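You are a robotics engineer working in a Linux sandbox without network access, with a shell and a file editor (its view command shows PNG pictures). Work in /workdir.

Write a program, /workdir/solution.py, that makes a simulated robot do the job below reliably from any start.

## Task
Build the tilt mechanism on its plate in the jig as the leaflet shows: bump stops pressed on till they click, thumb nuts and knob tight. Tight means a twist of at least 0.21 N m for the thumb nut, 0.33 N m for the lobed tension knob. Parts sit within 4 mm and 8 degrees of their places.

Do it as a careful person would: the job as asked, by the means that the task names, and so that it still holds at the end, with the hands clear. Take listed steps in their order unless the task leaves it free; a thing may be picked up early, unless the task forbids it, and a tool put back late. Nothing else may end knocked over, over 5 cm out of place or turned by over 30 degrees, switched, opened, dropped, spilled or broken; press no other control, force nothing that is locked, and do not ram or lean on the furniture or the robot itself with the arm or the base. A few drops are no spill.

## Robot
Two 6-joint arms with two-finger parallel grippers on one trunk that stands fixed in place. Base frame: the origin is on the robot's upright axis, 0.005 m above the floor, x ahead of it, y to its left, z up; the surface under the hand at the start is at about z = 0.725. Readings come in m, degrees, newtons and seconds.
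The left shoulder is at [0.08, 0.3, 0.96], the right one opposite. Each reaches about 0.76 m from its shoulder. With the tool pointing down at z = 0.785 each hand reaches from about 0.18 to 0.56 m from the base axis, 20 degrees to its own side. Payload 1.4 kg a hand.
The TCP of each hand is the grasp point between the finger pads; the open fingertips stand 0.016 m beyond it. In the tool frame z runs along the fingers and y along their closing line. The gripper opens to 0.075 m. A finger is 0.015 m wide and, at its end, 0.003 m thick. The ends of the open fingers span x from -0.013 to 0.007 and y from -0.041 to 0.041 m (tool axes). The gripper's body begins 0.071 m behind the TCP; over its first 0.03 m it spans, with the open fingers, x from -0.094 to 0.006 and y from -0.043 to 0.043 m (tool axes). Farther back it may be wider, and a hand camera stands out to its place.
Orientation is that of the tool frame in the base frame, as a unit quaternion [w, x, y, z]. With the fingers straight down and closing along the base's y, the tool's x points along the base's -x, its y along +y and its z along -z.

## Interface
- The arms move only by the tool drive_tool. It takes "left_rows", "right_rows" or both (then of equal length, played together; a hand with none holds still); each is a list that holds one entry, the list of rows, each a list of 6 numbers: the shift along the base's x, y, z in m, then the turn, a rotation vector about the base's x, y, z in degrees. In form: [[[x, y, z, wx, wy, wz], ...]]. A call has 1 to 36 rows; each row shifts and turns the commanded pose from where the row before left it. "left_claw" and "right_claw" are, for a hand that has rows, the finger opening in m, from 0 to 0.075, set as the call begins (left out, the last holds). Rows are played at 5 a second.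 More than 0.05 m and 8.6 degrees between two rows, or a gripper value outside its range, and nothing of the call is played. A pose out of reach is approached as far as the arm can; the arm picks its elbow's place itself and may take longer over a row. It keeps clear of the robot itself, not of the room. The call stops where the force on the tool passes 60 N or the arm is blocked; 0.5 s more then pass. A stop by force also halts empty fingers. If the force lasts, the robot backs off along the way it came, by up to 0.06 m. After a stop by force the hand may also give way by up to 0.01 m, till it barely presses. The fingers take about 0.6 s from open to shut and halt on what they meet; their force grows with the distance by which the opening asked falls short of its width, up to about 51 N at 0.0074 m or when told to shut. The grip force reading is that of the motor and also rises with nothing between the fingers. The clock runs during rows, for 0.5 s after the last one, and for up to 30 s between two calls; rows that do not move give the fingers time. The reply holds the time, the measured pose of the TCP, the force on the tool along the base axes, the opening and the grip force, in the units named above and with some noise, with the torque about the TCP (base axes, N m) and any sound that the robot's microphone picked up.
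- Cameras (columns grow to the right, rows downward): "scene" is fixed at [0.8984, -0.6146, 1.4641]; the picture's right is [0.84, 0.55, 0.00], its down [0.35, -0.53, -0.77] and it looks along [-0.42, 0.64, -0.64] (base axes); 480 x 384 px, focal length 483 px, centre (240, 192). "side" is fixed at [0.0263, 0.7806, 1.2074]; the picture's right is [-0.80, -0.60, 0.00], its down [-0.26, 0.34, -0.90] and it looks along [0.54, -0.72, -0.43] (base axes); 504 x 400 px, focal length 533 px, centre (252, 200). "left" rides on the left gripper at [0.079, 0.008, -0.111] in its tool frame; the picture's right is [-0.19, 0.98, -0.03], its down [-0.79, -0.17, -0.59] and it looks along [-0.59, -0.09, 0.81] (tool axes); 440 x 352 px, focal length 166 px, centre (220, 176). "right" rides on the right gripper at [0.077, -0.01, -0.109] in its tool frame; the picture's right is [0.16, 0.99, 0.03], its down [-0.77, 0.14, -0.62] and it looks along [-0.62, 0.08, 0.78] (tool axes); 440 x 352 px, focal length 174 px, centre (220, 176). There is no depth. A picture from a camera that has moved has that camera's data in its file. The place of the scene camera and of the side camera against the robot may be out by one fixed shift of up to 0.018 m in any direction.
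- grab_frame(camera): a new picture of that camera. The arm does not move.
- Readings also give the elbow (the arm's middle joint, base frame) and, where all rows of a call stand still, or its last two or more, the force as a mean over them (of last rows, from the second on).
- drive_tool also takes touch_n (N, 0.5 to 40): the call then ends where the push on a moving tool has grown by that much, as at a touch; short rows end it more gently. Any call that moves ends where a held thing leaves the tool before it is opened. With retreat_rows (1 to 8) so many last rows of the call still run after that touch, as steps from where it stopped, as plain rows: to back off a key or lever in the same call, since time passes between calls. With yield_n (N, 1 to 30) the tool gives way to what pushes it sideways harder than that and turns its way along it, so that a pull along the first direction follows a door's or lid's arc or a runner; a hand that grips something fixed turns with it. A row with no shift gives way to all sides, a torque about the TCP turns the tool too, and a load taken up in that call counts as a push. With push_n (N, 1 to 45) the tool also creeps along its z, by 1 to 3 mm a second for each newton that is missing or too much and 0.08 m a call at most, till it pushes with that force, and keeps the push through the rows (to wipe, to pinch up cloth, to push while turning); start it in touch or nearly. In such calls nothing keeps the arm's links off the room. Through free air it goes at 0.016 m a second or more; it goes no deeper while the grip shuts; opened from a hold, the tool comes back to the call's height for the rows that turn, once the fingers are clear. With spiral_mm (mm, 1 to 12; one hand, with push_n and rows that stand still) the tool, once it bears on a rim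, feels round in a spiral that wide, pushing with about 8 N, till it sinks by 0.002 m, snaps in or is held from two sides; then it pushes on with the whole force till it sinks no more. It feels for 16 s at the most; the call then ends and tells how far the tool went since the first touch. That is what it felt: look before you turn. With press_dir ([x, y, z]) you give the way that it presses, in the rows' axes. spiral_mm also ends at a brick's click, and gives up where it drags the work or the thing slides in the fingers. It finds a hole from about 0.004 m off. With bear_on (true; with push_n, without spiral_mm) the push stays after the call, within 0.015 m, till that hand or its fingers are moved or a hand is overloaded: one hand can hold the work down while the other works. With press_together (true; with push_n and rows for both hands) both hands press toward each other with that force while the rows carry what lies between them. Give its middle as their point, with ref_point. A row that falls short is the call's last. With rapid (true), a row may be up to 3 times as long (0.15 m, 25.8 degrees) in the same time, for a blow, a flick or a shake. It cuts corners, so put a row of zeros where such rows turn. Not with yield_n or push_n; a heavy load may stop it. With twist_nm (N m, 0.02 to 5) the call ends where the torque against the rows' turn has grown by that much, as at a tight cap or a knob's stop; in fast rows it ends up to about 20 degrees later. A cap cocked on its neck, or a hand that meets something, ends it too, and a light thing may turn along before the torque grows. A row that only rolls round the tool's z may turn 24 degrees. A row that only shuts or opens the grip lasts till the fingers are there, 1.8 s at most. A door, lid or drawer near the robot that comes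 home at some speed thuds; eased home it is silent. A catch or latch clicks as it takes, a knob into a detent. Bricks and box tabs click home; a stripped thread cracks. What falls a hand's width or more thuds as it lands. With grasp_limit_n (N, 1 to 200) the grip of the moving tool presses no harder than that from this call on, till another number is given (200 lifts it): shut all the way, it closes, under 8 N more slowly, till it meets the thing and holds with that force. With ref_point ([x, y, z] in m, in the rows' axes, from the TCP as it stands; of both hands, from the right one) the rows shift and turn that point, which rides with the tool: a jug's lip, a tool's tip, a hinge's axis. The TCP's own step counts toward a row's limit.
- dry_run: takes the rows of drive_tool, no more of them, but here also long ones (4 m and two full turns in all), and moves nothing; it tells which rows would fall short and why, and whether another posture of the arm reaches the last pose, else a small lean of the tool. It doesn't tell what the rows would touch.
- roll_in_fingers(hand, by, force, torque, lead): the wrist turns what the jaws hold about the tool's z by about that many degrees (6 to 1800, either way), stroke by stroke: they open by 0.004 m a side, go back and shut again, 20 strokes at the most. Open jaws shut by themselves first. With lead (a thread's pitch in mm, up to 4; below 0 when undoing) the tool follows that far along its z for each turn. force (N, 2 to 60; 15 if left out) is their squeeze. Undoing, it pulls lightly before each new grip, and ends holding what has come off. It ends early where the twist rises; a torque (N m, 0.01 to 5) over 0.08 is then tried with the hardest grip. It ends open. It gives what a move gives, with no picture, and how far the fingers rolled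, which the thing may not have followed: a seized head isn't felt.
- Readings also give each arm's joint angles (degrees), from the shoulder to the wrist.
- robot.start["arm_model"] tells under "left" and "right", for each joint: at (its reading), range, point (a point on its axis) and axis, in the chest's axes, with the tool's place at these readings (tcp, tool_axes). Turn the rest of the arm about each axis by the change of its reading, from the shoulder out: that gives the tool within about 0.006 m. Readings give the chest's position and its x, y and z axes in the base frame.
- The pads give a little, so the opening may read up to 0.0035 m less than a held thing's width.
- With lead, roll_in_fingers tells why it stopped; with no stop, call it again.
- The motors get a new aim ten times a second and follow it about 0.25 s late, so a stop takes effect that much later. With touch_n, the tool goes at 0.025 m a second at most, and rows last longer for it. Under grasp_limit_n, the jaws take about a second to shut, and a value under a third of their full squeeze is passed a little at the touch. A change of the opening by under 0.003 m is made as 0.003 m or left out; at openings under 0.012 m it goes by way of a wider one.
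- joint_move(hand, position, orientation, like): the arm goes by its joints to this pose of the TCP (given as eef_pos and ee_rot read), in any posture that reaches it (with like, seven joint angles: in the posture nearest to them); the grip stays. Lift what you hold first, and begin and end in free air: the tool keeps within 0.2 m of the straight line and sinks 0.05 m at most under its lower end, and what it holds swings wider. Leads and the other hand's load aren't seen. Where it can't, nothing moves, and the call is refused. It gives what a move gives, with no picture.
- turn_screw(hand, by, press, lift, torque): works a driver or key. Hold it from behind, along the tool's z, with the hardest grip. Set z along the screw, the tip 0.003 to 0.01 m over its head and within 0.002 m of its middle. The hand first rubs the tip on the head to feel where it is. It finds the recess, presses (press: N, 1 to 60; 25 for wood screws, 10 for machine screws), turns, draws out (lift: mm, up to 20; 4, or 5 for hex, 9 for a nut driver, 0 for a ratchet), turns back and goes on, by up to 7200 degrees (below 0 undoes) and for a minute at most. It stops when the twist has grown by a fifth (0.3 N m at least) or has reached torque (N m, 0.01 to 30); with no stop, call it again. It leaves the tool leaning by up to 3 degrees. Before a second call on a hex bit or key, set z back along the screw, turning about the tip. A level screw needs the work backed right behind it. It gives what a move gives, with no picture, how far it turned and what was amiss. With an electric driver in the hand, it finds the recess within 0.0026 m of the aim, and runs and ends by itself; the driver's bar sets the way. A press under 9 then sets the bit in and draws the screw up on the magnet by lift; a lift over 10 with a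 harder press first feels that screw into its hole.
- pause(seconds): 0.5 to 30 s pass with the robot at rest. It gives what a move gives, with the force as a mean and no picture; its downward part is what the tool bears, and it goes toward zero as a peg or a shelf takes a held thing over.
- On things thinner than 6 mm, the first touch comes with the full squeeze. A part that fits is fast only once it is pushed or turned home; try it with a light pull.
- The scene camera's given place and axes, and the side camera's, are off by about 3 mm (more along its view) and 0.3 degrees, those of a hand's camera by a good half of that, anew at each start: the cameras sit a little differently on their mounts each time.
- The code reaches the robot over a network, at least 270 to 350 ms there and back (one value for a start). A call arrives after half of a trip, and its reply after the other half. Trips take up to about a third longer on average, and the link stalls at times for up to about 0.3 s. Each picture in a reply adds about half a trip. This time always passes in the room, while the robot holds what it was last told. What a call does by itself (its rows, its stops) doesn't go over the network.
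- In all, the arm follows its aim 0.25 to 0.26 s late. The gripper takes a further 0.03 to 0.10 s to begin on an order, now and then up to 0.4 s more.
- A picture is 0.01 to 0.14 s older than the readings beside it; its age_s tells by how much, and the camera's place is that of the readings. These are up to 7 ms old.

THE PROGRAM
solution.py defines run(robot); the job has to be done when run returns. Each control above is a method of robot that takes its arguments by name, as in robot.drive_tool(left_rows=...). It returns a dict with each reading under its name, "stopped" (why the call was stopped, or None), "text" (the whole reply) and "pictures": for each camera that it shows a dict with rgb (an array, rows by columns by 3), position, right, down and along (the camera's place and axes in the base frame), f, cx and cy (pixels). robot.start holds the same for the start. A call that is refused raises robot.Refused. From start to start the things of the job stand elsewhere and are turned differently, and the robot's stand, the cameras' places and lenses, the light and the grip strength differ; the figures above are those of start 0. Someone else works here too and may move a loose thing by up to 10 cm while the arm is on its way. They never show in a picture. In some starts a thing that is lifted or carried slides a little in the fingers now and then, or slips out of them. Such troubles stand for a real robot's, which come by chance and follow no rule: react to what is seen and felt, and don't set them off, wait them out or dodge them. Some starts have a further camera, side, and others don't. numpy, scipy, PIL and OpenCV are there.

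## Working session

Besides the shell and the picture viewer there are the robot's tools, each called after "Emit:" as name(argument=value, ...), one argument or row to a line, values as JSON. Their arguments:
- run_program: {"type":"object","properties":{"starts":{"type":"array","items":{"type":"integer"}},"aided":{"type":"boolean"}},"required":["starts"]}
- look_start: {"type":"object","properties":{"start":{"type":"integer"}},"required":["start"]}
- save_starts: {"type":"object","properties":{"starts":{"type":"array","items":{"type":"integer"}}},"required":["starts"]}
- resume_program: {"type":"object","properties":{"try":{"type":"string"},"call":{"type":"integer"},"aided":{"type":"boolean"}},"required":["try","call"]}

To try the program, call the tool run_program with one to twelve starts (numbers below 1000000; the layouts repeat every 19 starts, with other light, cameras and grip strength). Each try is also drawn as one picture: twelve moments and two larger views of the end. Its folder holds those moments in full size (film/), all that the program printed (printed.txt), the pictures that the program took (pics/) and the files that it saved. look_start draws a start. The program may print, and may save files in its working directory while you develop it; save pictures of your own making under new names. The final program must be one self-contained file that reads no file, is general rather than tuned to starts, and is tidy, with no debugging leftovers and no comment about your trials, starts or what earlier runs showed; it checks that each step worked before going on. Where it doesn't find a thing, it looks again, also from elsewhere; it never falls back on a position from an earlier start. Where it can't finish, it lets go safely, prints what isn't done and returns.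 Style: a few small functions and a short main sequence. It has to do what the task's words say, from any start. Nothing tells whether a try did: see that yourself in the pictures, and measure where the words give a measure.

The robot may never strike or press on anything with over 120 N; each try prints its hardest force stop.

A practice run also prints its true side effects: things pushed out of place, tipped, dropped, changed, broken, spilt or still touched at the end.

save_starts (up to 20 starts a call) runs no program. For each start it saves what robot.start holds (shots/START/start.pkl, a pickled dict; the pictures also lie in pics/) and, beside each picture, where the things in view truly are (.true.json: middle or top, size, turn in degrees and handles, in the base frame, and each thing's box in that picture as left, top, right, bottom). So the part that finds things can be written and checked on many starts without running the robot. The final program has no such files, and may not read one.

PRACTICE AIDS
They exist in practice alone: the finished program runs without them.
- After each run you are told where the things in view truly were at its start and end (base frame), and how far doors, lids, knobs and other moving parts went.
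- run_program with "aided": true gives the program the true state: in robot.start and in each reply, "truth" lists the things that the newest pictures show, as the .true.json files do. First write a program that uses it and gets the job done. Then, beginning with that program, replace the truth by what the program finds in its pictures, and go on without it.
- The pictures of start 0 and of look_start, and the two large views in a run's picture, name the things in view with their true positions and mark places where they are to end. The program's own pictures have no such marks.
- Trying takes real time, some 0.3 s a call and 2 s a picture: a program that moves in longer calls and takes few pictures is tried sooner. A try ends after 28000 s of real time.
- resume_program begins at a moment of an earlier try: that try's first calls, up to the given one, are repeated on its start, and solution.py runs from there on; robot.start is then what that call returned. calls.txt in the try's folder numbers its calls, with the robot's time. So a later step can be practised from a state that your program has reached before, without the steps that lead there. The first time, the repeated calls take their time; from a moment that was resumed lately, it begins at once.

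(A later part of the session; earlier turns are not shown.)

```bash
cd /workdir && cat src/f_hand.py src/g_plan.py
```

```text
from e_parts import *
# ---------------------------------------------------------------- the hands

FADING = list(np.linspace(1, 0, 7))
LIGHT = 2.5
ROSETTE = np.array([np.sin(5 * angle) * np.r_[np.cos(angle), np.sin(angle), 0] for angle in np.arange(1, 30) * np.pi / 30])
MOST_DROOP = np.array([0.5, 3, 2.5, 3, 2.5, 1])


def finger_solids(outline, gap):
    """A piece of both fingers, from its corners' x and z in the tool's frame and the thickness there."""
    x, z, thickness = np.array(outline, float).T
    finger = np.array([np.c_[x, 0 * x + gap / 2, z], np.c_[x, thickness + gap / 2, z]])
    return [finger, (finger * [1, -1, 1])[::-1]]


def fingers_shown(gap):
    """The fingers' ends as the hand's camera sees them, then their roots."""
    return (finger_solids([(6, -25, 10.3), (-35.6, -25, 10.3), (-6.7, 15, 2.4), (6, 15, 2.4)], gap + 0.7)
            + finger_solids([(6, -70, 32), (-100, -70, 26), (-100, -52, 26), (-40, -22, 10), (6, -22, 10)], gap))


def skin(solid, pitch):
    """Points all over a solid with four corners to a ring."""
    counts = [int(norm(np.diff(solid.reshape(2, 4, 3)[:, [0, 1, 3, 2]].reshape(2, 2, 2, 3), axis=k), axis=-1).max() / pitch) + 2
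              for k in range(3)]
    shares = np.stack(np.meshgrid(*[np.linspace(0, 1, count) for count in counts]), -1).reshape(-1, 3)
    a, b, c = shares[((shares == 0) | (shares == 1)).any(1)].T
    return np.einsum("in,jn,ijk->nk", [1 - a, a], [(1 - b) * (1 - c), (1 - b) * c, b * c, b * (1 - c)], solid)


def hand_points(gap, mount):
    """Points on the fingertips, and on the rest of the gripper and its camera, in the tool's frame."""
    tips = finger_solids([(6, -8, 7.5), (-29, -8, 7.5), (-6.5, 16, 3), (6, 16, 3)], gap)
    rest = (finger_solids([(6, -25, 11), (-45, -25, 11), (-29, -8, 7.5), (6, -8, 7.5)], gap)
            + finger_solids([(6, -62, 24), (-70, -44, 16), (-45, -25, 11), (6, -25, 11)], gap)
            + finger_solids([(-60, -66, 16), (-97, -66, 16), (-97, -54, 16), (-70, -44, 16)], gap)
            + [block((-94, 6), (-44, 44), (-76, -70)), block((0, 75), (-9, 9), (-113, -106)), block((-76, -12), (-32, 32), (-200, -76)),
               carry(mount, block((-12, 12), (-12, 12), (-12, 12)))])
    return np.concatenate([skin(s, 4) for s in tips]), np.concatenate([skin(s, 8 if s[..., 2].min() > -150 else 25) for s in rest])


def tremble(levels):
    """Leads for the joints that swing to and fro from row to row."""
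    return np.outer(np.multiply(levels, (-1.0) ** np.arange(len(levels))), STICTION)


class Hand:
    """One arm with its gripper and camera; it takes and gives poses in the jig's frame.

    The aim is the reading that is wanted, the order what the motors are told so that the soft joints get there.
    """

    def __init__(self, robot, belief, side):
        self.robot, self.belief, self.side = robot, belief, side
        self.reading = None
        self.take(robot.start)
        self.aim = self.order = self.reading
        self.droop, self.droop_doubt, self.heard = np.zeros(6), 1, ""
        self.mount = inv(self.reading) @ camera_pose(robot.start["pictures"][side])
        self.part, self.hold, self.white, self.parked, self.outlines = None, None, None, False, {}

    def take(self, reply):
        before, self.reply = self.reading, reply
        w, x, y, z = self.read("ee_rot")
        self.reading = shift(1000 * self.read("eef_pos"))
        self.reading[:3, :3] = Rotation.from_quat([x, y, z, w]).as_matrix()
        if before is not None:
            self.belief.moved(self.side, joint_angles(self.side, self.reading) - joint_angles(self.side, before))

    def read(self, name):
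        return np.array(self.reply[f"{self.side}_{name}"])

    @property
    def pose(self):
        return self.belief.tool(self.side, self.reading)

    @property
    def shoulder(self):
        return place_of(self.belief.to_jig(shift(SHOULDER[self.side])))

    @property
    def gap(self):
        return 1000 * self.read("gripper_width") / self.belief.size

    def angles(self, poses):
        """The joint angles that reach these poses, near enough for planning."""
        return joint_angles(self.side, self.belief.to_base(poses)) - self.belief.errors(self.side)[1]

    def slack(self, poses):
        """How many degrees the joint that is nearest its limit has left."""
        angles = self.angles(poses)
        return np.minimum(angles - JOINT_LOW, JOINT_HIGH - angles).min(-1)

    def points(self, gap):
        gap = round(gap * self.belief.size)
        if gap not in self.outlines:
            self.outlines[gap] = hand_points(gap, self.mount)
        return [points / self.belief.size for points in self.outlines[gap]]

    def path(self, poses, speed):
        """The aims, row by row, that lead to these poses one after the other."""
        path = [self.aim]
        for pose in poses:
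            path += paced(line(self.side, path[-1], self.belief.reading(self.side, pose)), speed)
        return path[1:] or path

    def rows_to(self, angles):
        """Take the order on to these joint angles; returns the rows for that, no finer than the robot takes them."""
        step = step_between(self.order, link_poses(self.side, angles)[-1])
        pieces = int(max(norm(step[:3]) / 49, norm(step[3:]) / 8.5)) + 1
        move, swing = (step[:3] / pieces).round(1), (step[3:] / pieces).round(2)
        self.order = stepped(self.order, pieces * np.r_[move, swing])
        return [np.r_[move / 1000, swing].tolist()] * pieces

    def follow(self, path, lead=0, gap=None, **options):
        """Play a path of aims, with the joints led on by so much more; tells whether it got through."""
        if gap is not None:
            options[f"{self.side}_claw"] = float(np.clip(gap * self.belief.size / 1000, 0, 0.075))
        angles = joint_angles(self.side, np.array(path))
        self.droop_doubt = min(self.droop_doubt + 0.03 + np.ptp(angles, axis=0).max() / 60, 2)
        self.aim, rows = path[-1], sum(map(self.rows_to, np.clip(angles + self.droop + lead, JOINT_LOW, JOINT_HIGH)), [])
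        for first in range(0, len(rows), 36):
            options[f"{self.side}_rows"] = [rows[first:first + 36]]
            self.take(self.robot.drive_tool(**options))
            self.heard += str(self.reply.get("heard") or "")
            if self.reply["stopped"] or "out of reach" in self.reply["text"]:
                self.aim = self.order = self.reading
                return False
        return True

    def go(self, *poses, speed=200, rest=0, gap=None):
        """Aim at these poses one after the other; the soft arm presses lightly on what holds it back."""
        path = self.path(poses, speed)
        return self.follow(path + path[-1:] * rest, gap=gap)

    def glide(self, path, gap=None):
        """Follow a path through free air, shake the joints loose at its end, and learn how far they droop."""
        through = self.follow(path + path[-1:] * 6, tremble([0] * (len(path) - 1) + FADING), gap)
        gain = self.droop_doubt = self.droop_doubt / (1 + self.droop_doubt)
        miss = joint_angles(self.side, self.aim) - joint_angles(self.side, self.reading)
        self.droop = np.clip(self.droop + gain * miss, -MOST_DROOP, MOST_DROOP)
        return through

    def move(self, *poses, speed=80, gap=None):
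        return self.glide(self.path(poses, speed), gap)

    def home_in(self, goal, within=1.0, tries=3):
        """Move to a pose again and again till the arm comes to rest close to it."""
        for _ in range(tries):
            self.move(goal)
            miss = norm(step_between(self.pose, goal) * [1, 1, 0.6, 0.4, 0.4, 0.4])
            if miss < within:
                break
            self.droop_doubt += miss > 2.5

    def land(self, pose, speed=12):
        """Go slowly toward a pose, trembling so that no joint sticks."""
        path = self.path([pose], speed)
        return self.follow(path + path[-1:] * 3, tremble([0.8] * len(path) + FADING[2::2]))

    def bearing(self, path, forces):
        """The leads for the joints that make the tool press straight down with these forces along a path."""
        return np.reshape(forces, (-1, 1)) * [pressing(self.side, angles) for angles in joint_angles(self.side, np.array(path))]

    def press(self, force, radius=0, shake=1.0):
        """Bear down lightly, rub to and fro over the aim if a radius is given, and press for a moment; the light push stays on."""
        rub = list(shift(radius * ROSETTE) @ self.aim) if radius else []
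        ramp = list(np.linspace(LIGHT, force, int(force / 4) + 1))
        forces = [LIGHT] * len(rub) + ramp + [force] * 3 + ramp[::-1]
        path = rub + [self.aim] * (len(forces) - len(rub))
        return self.follow(path, self.bearing(path, forces) + tremble([shake] * (len(path) - 1) + [0]))

    def find_fingers(self, picture, mount):
        shape = Shape(fingers_shown(self.gap * self.belief.size)[:2])
        shape.sharp[:], shape.length[shape.points[:, 2] < -20] = False, 0
        view = View(picture, scaled(self.belief.seat(self.side, mount), self.belief.size))
        pose, weight, agree = fit_shape(shape, np.eye(4), [view], np.diag([3, 3, 3, .01, .01, .01]) ** 2, (6, 4, 3, 2, 1.5))
        if agree > 0.6:
            self.belief.learn_seat(self.side, mount, place_of(pose), weight[:3, :3] / 4)

    def look(self, clutter):
        """Take a picture and learn from the open fingers in it, and from the jig where the clutter leaves it free."""
        picture = self.robot.grab_frame(camera=self.side)["pictures"][self.side]
        belief, mount = self.belief, inv(self.reading) @ camera_pose(picture)
        if self.gap > 65:
            self.find_fingers(picture, mount)
        pose, slope = belief.expect(self.side, self.reading, mount)
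        fingers = [carry(self.pose, solid / belief.size) for solid in fingers_shown(self.gap * belief.size)]
        view = View(picture, pose).without(fingers)
        seen, cover = view.without(clutter), slope @ belief.cover @ slope.T
        weight, view.agree = track_jig(seen, cover + slope[:, :4] @ np.diag([4, 4, 0, 0.3]) @ slope[:, :4].T)
        miss = view.miss = step_between(pose, seen.pose)
        if view.agree >= 25:
            if miss @ inv(np.eye(6) + weight @ cover) @ weight @ miss > 40:
                belief.doubt_jig(norm(miss[:2]))
            belief.learn(self.side, self.reading, mount, seen.pose, weight)
        view.hand, view.pose = self, self.pose @ belief.seat(self.side, mount)
        return view
from f_hand import *
# ---------------------------------------------------------------- choosing how to move a part

PAD = 8 * Z
LEANS, HEADINGS = np.r_[-40:44:4., 44:66:2.], np.arange(-180, 180, 12.)
ATTITUDES = tool_pose(0 * Z, *np.meshgrid(HEADINGS, LEANS)).reshape(-1, 4, 4)
Way = namedtuple("Way", "cost hand grasp width hold goal", defaults=[np.inf] + [None] * 5)
# How far the closing fingers swivel a part, and how far their pads sit off its middle; a set is used if those before give no way.
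ROUGHNESS = [[(0, 0)], [(0, -4), (0, 4), (-20, 0), (20, 0)], [(angle, offset) for angle in (0, -20, 20, -38, 38) for offset in (-8, -4, 0, 6)]]


def cheapest(ways):
    return min(ways, key=lambda way: way.cost, default=Way())


def lean_of(tool):
    return 180 - tilt_of(tool)


def grasps(kind, pose):
    """For each grip the tool poses round a part, and the width that they meet."""
    for line, point, width in kind.grips:
        axis, headings, slant = pose[:3, :3] @ (Z if line is None else line), HEADINGS, np.eye(4)
        if line is None and abs(axis[2]) < 0.99:
            headings = heading_of(axis) + np.array([0, 180])
        elif line is not None:
            headings, slant = heading_of(axis) + np.array([90, -90]), turn(unit(np.cross(axis, Z)), np.degrees(np.arcsin(axis[2].clip(-1, 1))))
        if tilt_of(slant) < 40:
            tools = tool_pose(0 * Z, *np.meshgrid(headings, LEANS)).reshape(-1, 4, 4)
            yield shift(carry(pose, point)) @ slant @ tools @ shift(-PAD), width


def strain(hand, tools):
    """What speaks against these tool poses for the arm; infinite where they or the room above them are out of reach."""
    slack, elbow = np.minimum(hand.slack(tools), hand.slack(raised(tools, 40)) + 2), hand.angles(tools)[..., 2]
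    return np.where(slack < 4, np.inf, np.maximum(25 - slack, 0) ** 2 / 200 + np.maximum(65 - elbow, 0) ** 2 / 700)


def clearance(hand, ground, tools, gap):
    """How far the hand could sink from these poses, and a cost for things that stand close by."""
    tips, rest = hand.points(gap)
    room = np.minimum(ground.headroom(tools, tips, 1) - 1.5, ground.headroom(tools, rest, 3) - 2)
    near = [ground.headroom(tools, points, margin) - np.minimum(room, 0) for points, margin in ((tips, 4), (rest, 9))]
    return room, np.clip(-near[0] / 3, 0, 1.5) + np.clip(-near[1] / 5, 0, 1.5)


def opening(hand, ground, tool, width):
    """The widest useful opening of the fingers for which there is room at this pose."""
    gaps = width + np.array([24, 18, 12, 8])
    rooms, crowds = np.array([clearance(hand, ground, tool, gap) for gap in gaps]).T
    return gaps[np.argmin(crowds + np.maximum(-rooms, 0) + np.arange(4) / 4)]


def picks(hand, ground, kind, pose, offset):
    """The ways in which a hand can take a part; the pads sit off the middle by the offset, or more on a wide part."""
    ways = []
    for tools, width in grasps(kind, pose):
        tools = shift(offset * max(width / 22, 1) * np.cross(tools[:, :3, 1], Z)) @ tools
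        costs = strain(hand, tools) + (lean_of(tools) / 40) ** 2
        tools, costs = tools[costs < np.inf], costs[costs < np.inf]
        room, crowd = clearance(hand, ground, tools, width + 10)
        lifts = np.maximum(-room, 0)
        bites = np.abs(tools[:, 2, :3]) @ [6, 0, 8] - lifts
        ways += [Way(cost, hand, tool, width, inv(tool) @ pose)
                 for cost, tool in zip((costs + crowd + lifts / 5)[bites > 3], raised(tools, lifts)[bites > 3])]
    return ways


def placing(way, ground, goals, costs, bound):
    """The way with the best of these goals for its part; none if it costs over the bound."""
    tools, best = goals @ inv(way.hold), Way(bound)
    costs = way.cost + costs + strain(way.hand, tools) + (lean_of(tools) / 40) ** 2 + np.where(lean_of(tools) > 72, np.inf, 0)
    for some in np.array_split(np.argsort(costs), len(costs) // 60 + 1)[:12]:
        if costs[some[0]] < best.cost:
            rooms, crowds = np.array([clearance(way.hand, ground, tools[some], way.width + more) for more in (0, 8)]).swapaxes(0, 1)
            totals = np.where(rooms.min(0) < -1, np.inf, costs[some] + crowds.mean(0))
            if totals.min() < best.cost:
                best = way._replace(cost=totals.min(), goal=goals[some[totals.argmin()]])
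    return best


def best_way(ways, ground, kind, goals_for):
    """The cheapest of these picks together with a placing; goals_for gives the goals and their costs for a hand and hold."""
    best, tried = Way(), set()
    for way in ways:
        likeness = way.hand, way.width, *(way.hold[:3, 2:] if kind.round else way.hold).round(1).ravel()
        if way.cost < best.cost and likeness not in tried:
            tried.add(likeness)
            goals, costs = goals_for(way.hand, way.hold)
            if len(goals):
                best = cheapest([best, placing(way, ground, goals, costs, best.cost)])
    return best


def stroke(hand, ground, seat):
    """The longest run of poses through which the upright tool can turn a threaded part clockwise, by whole lobes if it has any."""
    _, point, width = seat.kind.grips[0]
    place = carry(seat.pose, point + PAD + 3 * Z)
    tools = tool_pose(place, heading_of(place - hand.shoulder) + np.arange(120, -121, -6), np.zeros(41))
    free = (hand.slack(tools) > 5) & (clearance(hand, ground, tools, width + 12)[1] < 1)
    runs = [run[free[run]] for run in np.split(np.arange(41), np.flatnonzero(~free))]
    run = max(runs, key=len)
    return tools[run if seat.kind.round else run[:(len(run) - 1) // 10 * 10 + 1]]


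def onto(seat, ground):
    """Goals on a seat; the tool needs to stand upright and a long stroke to turn a thread, and had better stand so elsewhere."""
    goals, strokes = seat.pose @ seat.kind.twins, {}

    def goals_for(hand, hold):
        leans = lean_of(goals @ inv(hold))
        if seat.kind not in TORQUES:
            return goals, np.where(leans < 40, (leans / 16) ** 2, np.inf)
        if hand not in strokes:
            strokes[hand] = len(stroke(hand, ground, seat))
        return goals, np.where(leans < 9, (leans / 3) ** 2, np.inf) + ((18 / strokes[hand]) ** 4 if strokes[hand] > 9 else np.inf)
    return goals_for


def free_spots(hands, ground, kind):
    """Level places with room for a part, and a cost for the things round them."""
    spots = plan_points(np.arange(-320, 200, 15.), np.arange(-440, 440, 15.), 0).reshape(-1, 3)
    spots[:, 2] = ground.height(spots)
    radius = int(kind.size[:2].max() / 2)
    free = (ground.height(spots, radius + 14) == ground.height(spots, -radius - 8)) & np.isin(spots[:, 2], (0, TABLE))
    ahead = place_of(hands[0].belief.to_base(shift(spots)))[:, 0]
    by_lever = (np.abs(spots[:, 0] - 110) < 55 + radius) & (np.abs(spots[:, 1] - 56) < 35 + radius)
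    spots = spots[free & ~by_lever & (ahead > 250) & (ahead < 560)]
    crowd = sum(np.clip(ground.height(spots, radius + more) - spots[:, 2], 0, 30) / 50 for more in (25, 45))
    return spots, crowd + 3 * (spots[:, 2] < 0)


def ease(hand, ground, places, lean):
    """What speaks against reaching out to these places with the tool at this lean."""
    tools = tool_pose(places + 20 * Z, heading_of(places - hand.shoulder), lean + 0 * places[:, 0])
    return strain(hand, tools) + np.clip(-clearance(hand, ground, tools, 30)[0], 0, 2 + lean / 10)


def aside(kind, spots, spot_costs, outward=None, dead_ends=()):
    """Goals on many of the cheapest spots and a few others.

    The part stands there, or else it lies unlike in the dead ends and with its top against the spot's outward direction.
    """
    some = np.argsort(spot_costs)[np.unique((np.linspace(0, 0.99, 80) ** 2 * len(spots)).astype(int))]
    lying = outward is not None
    ups = (kind.rests[kind.rests[:, 2, 2] < 0.5] if lying else kind.twins)[:, 2, :3]
    ups = np.unique(carry(kind.twins[:len(SPINS)], ups).reshape(-1, 3).round(4), axis=0)

    def goals_for(hand, hold):
        poses = ATTITUDES @ hold
        off = np.degrees(np.arccos((poses[:, 2, :3] @ ups.T).max(1).clip(-1, 1)))
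        off = np.minimum(off, np.abs(tilt_of(poses) - 90)) if lying and kind.round else off
        poses, off = kind.set_down(poses[off < kind.sway]), off[off < kind.sway]
        drops = np.maximum(1 - carry(poses @ inv(hold), np.concatenate(hand.points(20)))[..., 2].min(1), 0)
        poses, costs = raised(poses, drops), 3 * (off / kind.sway) ** 2 + np.where(drops < 1 + 4 * lying, drops / 2, np.inf)
        costs = spot_costs[some, None] + costs + sum(20 * likeness_of(poses, end) for end in dead_ends)
        if lying:
            facing = outward[some] @ poses[:, :3, 2].T
            costs = costs + 8 * (1 - np.abs(facing) if kind.reversible else 1 + facing) + 25 * (tilt_of(poses) > 135)
        return (shift(spots[some])[:, None] @ poses).reshape(-1, 4, 4), costs.ravel()
    return goals_for


def likeness_of(poses, other):
    return np.exp(-np.sum((poses - other)[..., :3, :3] ** 2, (-1, -2)))


def all_picks(hands, ground, part, roughness=ROUGHNESS[0]):
    """The picks of both hands, the best first; those like one that has failed on this part cost more."""
    ways = []
    for angle, offset in roughness:
        pose = shift(part.middle) @ turn(Z, angle) @ shift(-part.middle) @ part.pose
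        for way in sum((picks(hand, ground, part.kind, pose, offset) for hand in hands), []):
            doubt = abs(angle) / 15 + (offset / 4) ** 2 + sum(2.5 * likeness_of(way.grasp, failure) for failure in part.failures)
            ways.append(way._replace(cost=way.cost + doubt))
    return sorted(ways, key=lambda way: way.cost)


def upright_way(hands, rest, part, seat, ways):
    """The best of these picks that ends on the seat, or else where the part stands better; tells also which of the two."""
    direct = best_way(ways, rest, part.kind, onto(seat, rest)) if seat else Way()
    if direct.cost < 6 or part.kind in (COVER, LEVER, PIN) or not ways:
        return direct, True
    spots, costs = free_spots(hands, rest, part.kind)
    at_seat = [best_way(all_picks([hand], rest, Part(part.kind, seat.pose)), rest, part.kind, onto(seat, rest)).cost
               if seat else 0 for hand in hands]
    onward = np.min([ease(hand, rest, spots, 0) + cost for hand, cost in zip(hands, at_seat)], 0) - min(*at_seat, 99)
    standing = best_way(ways, rest, part.kind, aside(part.kind, spots, costs + onward.clip(0, 12)))
    return (direct, True) if direct.cost < standing.cost + 4 + 2 * part.moves else (standing, False)


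def lying_way(hands, rest, part, seat, ways):
    """The best of these picks that lays the part down so that the next move can stand it up."""
    spots, costs = free_spots(hands, rest, part.kind)
    eases = np.array([ease(hand, rest, spots, 48) for hand in hands])
    outward, tried = unit((spots - np.array([hand.shoulder for hand in hands])[eases.argmin(0)]) * [1, 1, 0]), []
    for _ in range(6):
        goals_for = aside(part.kind, spots, costs + 2 * eases.min(0).clip(0, 12), outward, [way.goal for way in tried])
        way = best_way(ways, rest, part.kind, goals_for)
        laid = Part(part.kind, way.goal)
        if not way.hand or upright_way(hands, rest, laid, seat, all_picks(hands, rest, laid))[0].hand:
            return way
        tried.append(way)
    return tried[part.moves % 6]


def plan(hands, rest, part, seat=None):
    """The next move of a part toward its seat, and whether it ends there. With no seat, the part is only to be stood up."""
    plans = []
    for roughness in ROUGHNESS:
        ways = all_picks(hands, rest, part, roughness)
        way, last = upright_way(hands, rest, part, seat, ways)
        if not way.hand and not last:
            way = lying_way(hands, rest, part, seat, ways)
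        plans.append((way, last))
        if way.cost < 25:
            break
    return min(plans, key=lambda pair: pair[0].cost)
```

```bash
cd /workdir && cat src/h_find.py src/i_bench.py
```

```text
from g_plan import *
# ---------------------------------------------------------------- finding parts in the pictures

CELL, TILE = 3, 24
PALE = (BUSH, SLEEVE, DISC, PIN, LEVER)
EASIEST_FIRST = [LEVER, PIN, COVER, KNOB, DISC, TENSION_SPRING, STOP, NUT, SMALL_SPRING, BUSH, SLEEVE]
BORE_MOUTHS = {SLEEVE: (0, 30), KNOB: (0,)}
RESTING, LEANING = np.diag([3, 3, 0.7, 2, 2, 10]) ** 2, np.diag([3, 3, 3, 10, 10, 10]) ** 2


def grain(view):
    """For each pixel the direction of the edge there as a doubled angle, faint ones fading out, and whether it is free."""
    if not hasattr(view, "grain"):
        smooth = cv2.GaussianBlur(view.rgb, (0, 0), 0.7)
        slope = (cv2.Sobel(smooth, -1, 1, 0) + 1j * cv2.Sobel(smooth, -1, 0, 1)) / 8
        energy = np.sum(np.abs(slope) ** 2, -1)
        doubled = np.sum(slope ** 2, -1) / (energy + 12 + 4 * np.median(energy)) * view.free
        view.grain = np.dstack([127 * doubled.real, 127 * doubled.imag, view.free]).astype(np.int8)
    return view.grain


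def edge_scores(shape, poses, shifts, views):
    """How well a shape's edges run along the pictures' edges, from -1 to 1, for each pose with each shift.

    Edges in the shape's main direction count less, as any straight line would match those.
    """
    total, weight = np.zeros((2, len(poses), len(shifts)))
    for view in views:
        owner, points, normals, length = shape.edges(poses, view)
        local = np.float32((points - place_of(view.pose)) @ view.pose[:3, :3]).T[:, :, None] + np.float32(shifts @ view.pose[:3, :3]).T[:, None]
        pixels = np.float32(view.focal) * local[:2] / np.maximum(local[2], 1) + np.float32(view.centre + 0.5)[:, None, None]
        image = grain(view)
        found = image[pixels[1].clip(0, len(image) - 1).astype(int), pixels[0].clip(0, image.shape[1] - 1).astype(int)]
        shares = np.float32((owner == np.arange(len(poses))[:, None]) * np.minimum(length, 8))
        doubled = (normals @ [1, 1j]) ** 2
        bias = (shares @ doubled / (shares.sum(1) + 1))[owner]
        bias /= np.maximum(np.abs(bias) / 0.3, 1)
        doubled = np.complex64((doubled - bias) / (1 - np.abs(bias) ** 2) / 127)[:, None]
        total += shares @ (found[..., 0] * doubled.real + found[..., 1] * doubled.imag)
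        weight += shares @ found[..., 2]
    return total / (weight + 25)


def bore_scores(kind, poses, shifts, views):
    """How clearly the bores that face the views show as dark spots, from 0 to 1, for each pose with each shift."""
    total, weight = np.zeros((2, len(poses), len(shifts)))
    for view, height in product(views, BORE_MOUTHS.get(kind, ())):
        rings = carry(poses, loft(circle(6), (3.5, height), (13.5, height)).reshape(-1, 3))[:, None] + shifts[:, None]
        facing = np.sum(unit(place_of(view.pose) - rings[:, :, 0]) * poses[:, None, :3, 2], -1) * np.sign(height - 1)
        pixels = view.project(rings)
        light = np.log(sample(view.rgb, pixels).mean(-1) + 4)
        share = np.maximum(facing - 0.2, 0) * view.shows(pixels).all(-1)
        total += share * np.clip((np.median(light[..., 6:], -1) - light[..., :6].min(-1) - 0.25) / 0.5, 0, 1)
        weight += share
    return total / (weight + 0.05)


def match(kind, poses, shifts, views):
    return edge_scores(kind.shape, poses, shifts, views) + 0.3 * bore_scores(kind, poses, shifts, views)


def best_matches(kind, poses, shifts, views):
    """The best few of these poses and the best that points the other way, each with its best shift and its score."""
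    scores = match(kind, poses, shifts, views)
    order = np.argsort(-scores.max(1))
    reverse = order[poses[order, :3, 2] @ poses[order[0], :3, 2] < -0.5]
    return [(scores[i].max(), shift(shifts[scores[i].argmax()]) @ poses[i]) for i in dict.fromkeys([*order[:3], *reverse[:1]])]


def colours_at(view, pixels):
    red, green, blue = np.log(sample(cv2.blur(view.rgb, (3, 3)), pixels).clip(3) / view.hand.white).T
    return np.float32(np.c_[red - green, green - blue, np.log(np.exp([red, green, blue]).mean(0))])


def score_of(kind, pose, views):
    """How well the views show a part at this pose; the wrong colour halves the score."""
    inside = carry(pose, 0.25 * kind.middle + 0.75 * kind.shape.points)
    share = sum(kind.coloured(colours_at(view, view.project(inside))).mean() / len(views) for view in views)
    return match(kind, pose[None], np.zeros((1, 3)), views)[0, 0] * min(0.5 + 1.7 * share, 1)


def settle(kind, pose, views, doubt=RESTING):
    """A guess of a part's pose fitted to the views, with its score."""
    pose = fit_shape(kind.shape, pose, views, doubt, (4, 3, 2, 1.5))[0]
    return score_of(kind, pose, views), pose


def locate(part, view, reach=9):
    """A part's score and pose in a new view, near where it was thought to be; farther if the view shows little of the jig."""
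    kind, poses, views, reach = part.kind, part.pose[None], [view], reach + 8 * (view.agree < 80)
    if kind not in (COVER, *HOMES):
        poses = np.r_[poses, part.rests]
    steps = np.linspace(-reach, reach, reach + 1)
    guesses = best_matches(kind, poses, plan_points(steps, steps, 0).reshape(-1, 3), views)
    found = [settle(kind, pose, views) for _, pose in [(part.score, part.pose)] + guesses]
    found = [(score, kind.nearest_twin(pose, part.pose)) for score, pose in found]
    return max(found, key=lambda guess: guess[0] + 0.12 * (abs(guess[1][2, 2] - part.pose[2, 2]) < 0.2) + upright_bonus(guess[1]))


def upright_bonus(pose):
    return 0.06 * (tilt_of(pose) < 10)


def best_views(views, point, ground, count=4):
    """The nearest views in which nothing that is known stands before this point."""
    good = []
    for view in views:
        sight = place_of(view.pose) - point
        ray = point + unit(sight) * np.arange(24, 140, 2.)[:, None]
        if view.depth(point) > 60 and view.shows(view.project(point)) and np.all(ray[:, 2] > ground.height(ray)):
            good.append((norm(sight), view))
    return [view for _, view in sorted(good, key=lambda pair: pair[0])[:count]]


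class Search:
    """A search for parts among the cells of a level grid that are marked as open."""

    def __init__(self, views, cells, open_cells):
        self.views, self.cells, self.open, self.seen = views, cells, open_cells, []
        self.found, self.untried = defaultdict(list), defaultdict(open_cells.copy)
        self.cells[..., 2] = BARE.floor(cells)
        points = self.cells + 6 * Z
        for view in views:
            shown = np.nonzero(view.shows(view.project(points)) & (view.depth(points) > 40))
            pixels = view.project(points[shown])
            edges = grain(view)[..., :2] / np.float32(127)
            cornered = cv2.blur(norm(edges, axis=-1), (15, 15)) - norm(cv2.blur(edges, (15, 15)), axis=-1)
            weights = (200 / norm(points[shown] - place_of(view.pose), axis=-1)) ** 4
            self.seen.append((shown, colours_at(view, pixels), sample(cornered, pixels) > 0.12, np.float32(weights)))

    def likely(self, kind):
        """How much of what the pictures show round each cell looks like this kind, or at least like some small thing."""
        votes, total = np.zeros((2,) + self.cells.shape[:2])
        for shown, colours, cornered, weights in self.seen:
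            votes[shown] += weights * np.maximum(kind.coloured(colours) * (cornered if kind in PALE else 1), 0.22 * cornered)
            total[shown] += weights
        window = (int(kind.size.min() / CELL / 2) | 1,) * 2
        likely = cv2.blur(votes / (total + 0.1) * self.open, (31, 31) if kind is COVER else window) * self.open
        return likely * np.where(self.cells[..., 2] < 0, 0.5, 1) if kind is COVER else likely

    def guesses(self, kind, ground, least):
        """For each patch of likely cells that has not been tried yet the best few ways to lie there, each with its score."""
        likely = self.likely(kind) * (ground.height(self.cells, 2) < self.cells[..., 2] + (16 if kind is COVER else 2))
        least *= {COVER: 1.6 * likely.max(), SMALL_SPRING: 0.5}.get(kind, 1)
        for _ in range(200):
            index = np.unravel_index((likely * self.untried[kind]).argmax(), likely.shape)
            if likely[index] < max(least, 0.15):
                break
            peak = self.cells[index]
            patch = (norm((self.cells - peak)[..., :2], axis=-1) < TILE / 2 + 1) & self.untried[kind]
            shifts, self.untried[kind][patch] = self.cells[patch & (likely > 0.3 * likely[index])] - peak, False
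            yield best_matches(kind, shift(peak) @ kind.rests, shifts, best_views(self.views, peak + 10 * Z, ground))

    def find(self, kind, count, parts, least):
        """Guesses at the so many parts of a kind that are missing, where they are at least this likely; the best first."""
        ground, found = Ground(solids_of(parts)), self.found[kind]
        if kind in HOMES:
            score, pose = settle(kind, HOMES[kind], best_views(self.views, carry(HOMES[kind], kind.middle), ground))
            found.append((2 * score, pose))
        if not any(kind in HOMES and part.sure for part in apart(kind, found, parts)):
            for patch in sorted(self.guesses(kind, ground, least), key=lambda patch: -patch[0][0])[:2 * count + 4]:
                views = best_views(self.views, carry(patch[0][1], kind.middle), ground)
                found += [settle(kind, pose, views) for _, pose in patch]
        return apart(kind, found, parts)


def apart(kind, found, parts):
    """The fair ones of these scored poses as parts, the best first, without those that overlap the jig or another part."""
    kept = []
    for score, pose in sorted(found, key=lambda guess: -guess[0] - upright_bonus(guess[1])):
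        part = Part(kind, pose, score)
        sunk = kind not in HOMES and part.middle[2] < BARE.height(part.middle, -1) + 2
        if score > kind.sure_score / 2 and not sunk and not any(part.overlaps(other) for other in parts + kept):
            kept.append(part)
    return kept
from h_find import *
# ---------------------------------------------------------------- moving about the bench

# Tool poses for a look round: x and y in the base frame, heading, lean and roll, for the left hand.
STATIONS = [(320, 300, 0, -15, 0), (360, 460, 30, 15, 100), (560, 420, 15, 30, 100), (640, 420, 10, 40, 100),
            (520, 420, 15, 15, 100), (520, 300, 0, 0, 100), (520, 140, -20, 15, 70), (600, 260, -5, 30, 0),
            (600, 100, -20, 30, -100), (480, 100, -25, 0, -100), (280, 140, -35, -15, -70), (320, 180, -25, -15, -35),
            (360, 220, -15, -15, -35)]
PARKING = (270, 430, 30, 0, 0)
BEAM = block((0, 178), (-700, 700), (0, 865))
TABLE_EDGE, WIDE_OPEN, HOVER = 190, 99, 40


class Bench:
    """The hands and the parts as far as they are known; ghosts are parts that turned out not to be there."""

    def __init__(self, robot):
        self.belief, self.parts, self.ghosts, self.failures, self.surveys, self.stale = Belief(), [], [], [], 0, True
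        self.hands = [Hand(robot, self.belief, side) for side in ("left", "right")]
        scene = robot.start["pictures"]["scene"]
        found = self.belief.to_base(search_jig(View(scene, self.belief.to_jig(camera_pose(scene))), 200))
        self.belief.mean[:4] = np.r_[place_of(found), turn_of(found)[2]]
        self.home = None

    def ground(self, *without):
        beam = carry(self.belief.to_jig(np.eye(4)), BEAM / self.belief.size)
        return Ground([beam] + solids_of(part for part in self.parts if part not in without))

    def station(self, hand, x, y, heading, lean, roll, height=135):
        sign = 1 if hand.side == "left" else -1
        pose = tool_pose([x, sign * y, self.belief.mean[2] + height], sign * heading, lean) @ turn(Z, sign * roll)
        return self.belief.to_jig(pose)

    def park(self, hand):
        if not hand.parked:
            self.cross(hand, self.station(hand, *PARKING, height=190))
        hand.parked = True

    def travel(self, hand, goal, gap=None, exact=True):
        """Cross over to a goal, with the other hand out of the way."""
        self.park(self.hands[hand is self.hands[0]])
        hand.parked = False
        if not self.cross(hand, goal, gap, exact) and exact:
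            raise Failed(f"the {hand.side} hand did not get through")

    def cross(self, hand, goal, gap=None, exact=False):
        """Go up as far as needed, across, and down to the goal; tells whether the hand got through."""
        gaps = np.unique(np.linspace(hand.gap, hand.gap if gap is None else min(gap, 80), 3).round())
        points = np.concatenate(sum(map(hand.points, gaps), []))[::2]
        if hand.part:
            points = np.r_[points, carry(hand.hold, hand.part.kind.shape.points)]
        low = line(hand.side, hand.aim, self.belief.reading(hand.side, goal))
        lifts = 12 - self.ground(hand.part).headroom(np.array([self.belief.tool(hand.side, aim) for aim in low]), points, 14)
        steps_apart = np.abs(np.arange(len(low)) - np.arange(len(low))[:, None])
        high = raised(low, np.max(lifts - 5 * np.maximum(steps_apart - 2, 0), 1).clip(0))
        up, down = (paced(np.array(ends), 150) * int(norm(ends[0] - ends[1]) > 2) for ends in ((low[0], high[0]), (high[-1], low[-1])))
        if up and gap is not None and not hand.follow(up):
            return False
        path = up * (gap is None) + paced(high, 200) + down
        return hand.glide(path[:-1] + [low[-1]], gap) if exact else hand.follow(path, gap=gap)

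    def look(self, hand):
        if hand.part:
            hand.part.pose = hand.pose @ hand.hold
        return hand.look(solids_of(part for part in self.parts if part.fitted or part is hand.part))

    def look_round(self, hand):
        """Pictures from all of a hand's stations, which lie a little differently each time."""
        views, change = [], np.array([-12, -10, 0, 0, 0, 8]) * (self.surveys % 3)
        for station in STATIONS:
            self.travel(hand, self.station(hand, *(np.r_[station, 135] + change)), WIDE_OPEN, exact=False)
            views.append(self.look(hand))
        if hand.white is None:
            table = plan_points(np.arange(-230, -150, 10.), np.arange(-400, 400, 10.), TABLE).reshape(-1, 3)
            hand.white = np.median(np.concatenate([
                sample(view.rgb, view.project(table))[view.shows(view.project(table)) & (view.depth(table) > 30)] for view in views]), 0)
        return views

    def survey(self):
        """Look the whole bench over with both hands, and find the loose parts anew."""
        self.belief.doubt_jig(8)
        views = [view for hand in sorted(self.hands, key=lambda hand: hand.parked) for view in self.look_round(hand)]
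        if self.home is None:
            self.home = self.belief.to_base(np.eye(4))
        self.parts = [part for part in self.parts if part.fitted]
        self.search(views)
        self.ghosts, self.surveys, self.stale = [], self.surveys + 1, False

    def lose(self, part, *ghosts):
        self.parts.remove(part)
        self.ghosts, self.stale = self.ghosts + list(ghosts), True

    def loose(self):
        return [part for part in self.parts if not part.fitted]

    def missing(self, *kinds):
        return sum(seat.kind in kinds for seat in SEATS) - sum(part.kind in kinds for part in self.parts)

    def search(self, views):
        """Find what is missing, in front of the leaflet and on the table: first what is plain, then the rest from close by."""
        cells = plan_points(np.arange(-380, 430, CELL), np.arange(-600, 600, CELL), 0)
        base = carry(self.belief.to_base(np.eye(4)), cells * self.belief.size)
        x, y, _ = np.moveaxis(carry(inv(self.home), base) / self.belief.size, -1, 0)
        search = Search(views, cells, (base[..., 0] > TABLE_EDGE) & (x < np.where(np.abs(y) < 245, 220, 290)) & (np.abs(y) < 530))
        for kind in filter(self.missing, EASIEST_FIRST):
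            self.parts += [part for part in self.guesses(search, kind, 0.5) if part.sure][:self.missing(kind)]
        for kind in filter(self.missing, EASIEST_FIRST):
            for part in self.guesses(search, kind, 0.2)[:self.missing(kind) + 3]:
                if self.missing(kind) and (part.sure or self.confirms(part)):
                    self.parts.append(part)

    def guesses(self, search, kind, least):
        return search.find(kind, self.missing(kind), self.parts + [ghost for ghost in self.ghosts if ghost.kind is kind], least)

    def confirms(self, part):
        """Whether a picture from as close as a hand gets shows this part."""
        ground, ways = self.ground(), []
        backs, leans = np.reshape(np.meshgrid([20, 50, 100, 170], [-20, 0, 20, 40]), (2, -1))
        for hand in self.hands:
            tools = tool_pose(70 * Z - np.outer(backs, X), 0 * leans, leans)
            tools = shift(part.middle) @ turn(Z, heading_of(part.middle - hand.shoulder)) @ tools
            tools = raised(tools, np.maximum(15 - ground.headroom(tools, np.concatenate(hand.points(78)), 14), 0))
            costs = strain(hand, tools) + norm(place_of(tools) - part.middle, axis=1) / 20
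            ways.append(Way(costs.min(), hand, tools[costs.argmin()]))
        way = cheapest(ways)
        if way.cost == np.inf:
            return False
        self.travel(way.hand, way.grasp, WIDE_OPEN, exact=False)
        part.score, part.pose = locate(part, self.look(way.hand), 5)
        return part.score > 0.75 * part.kind.sure_score and not any(map(part.overlaps, self.parts))
```

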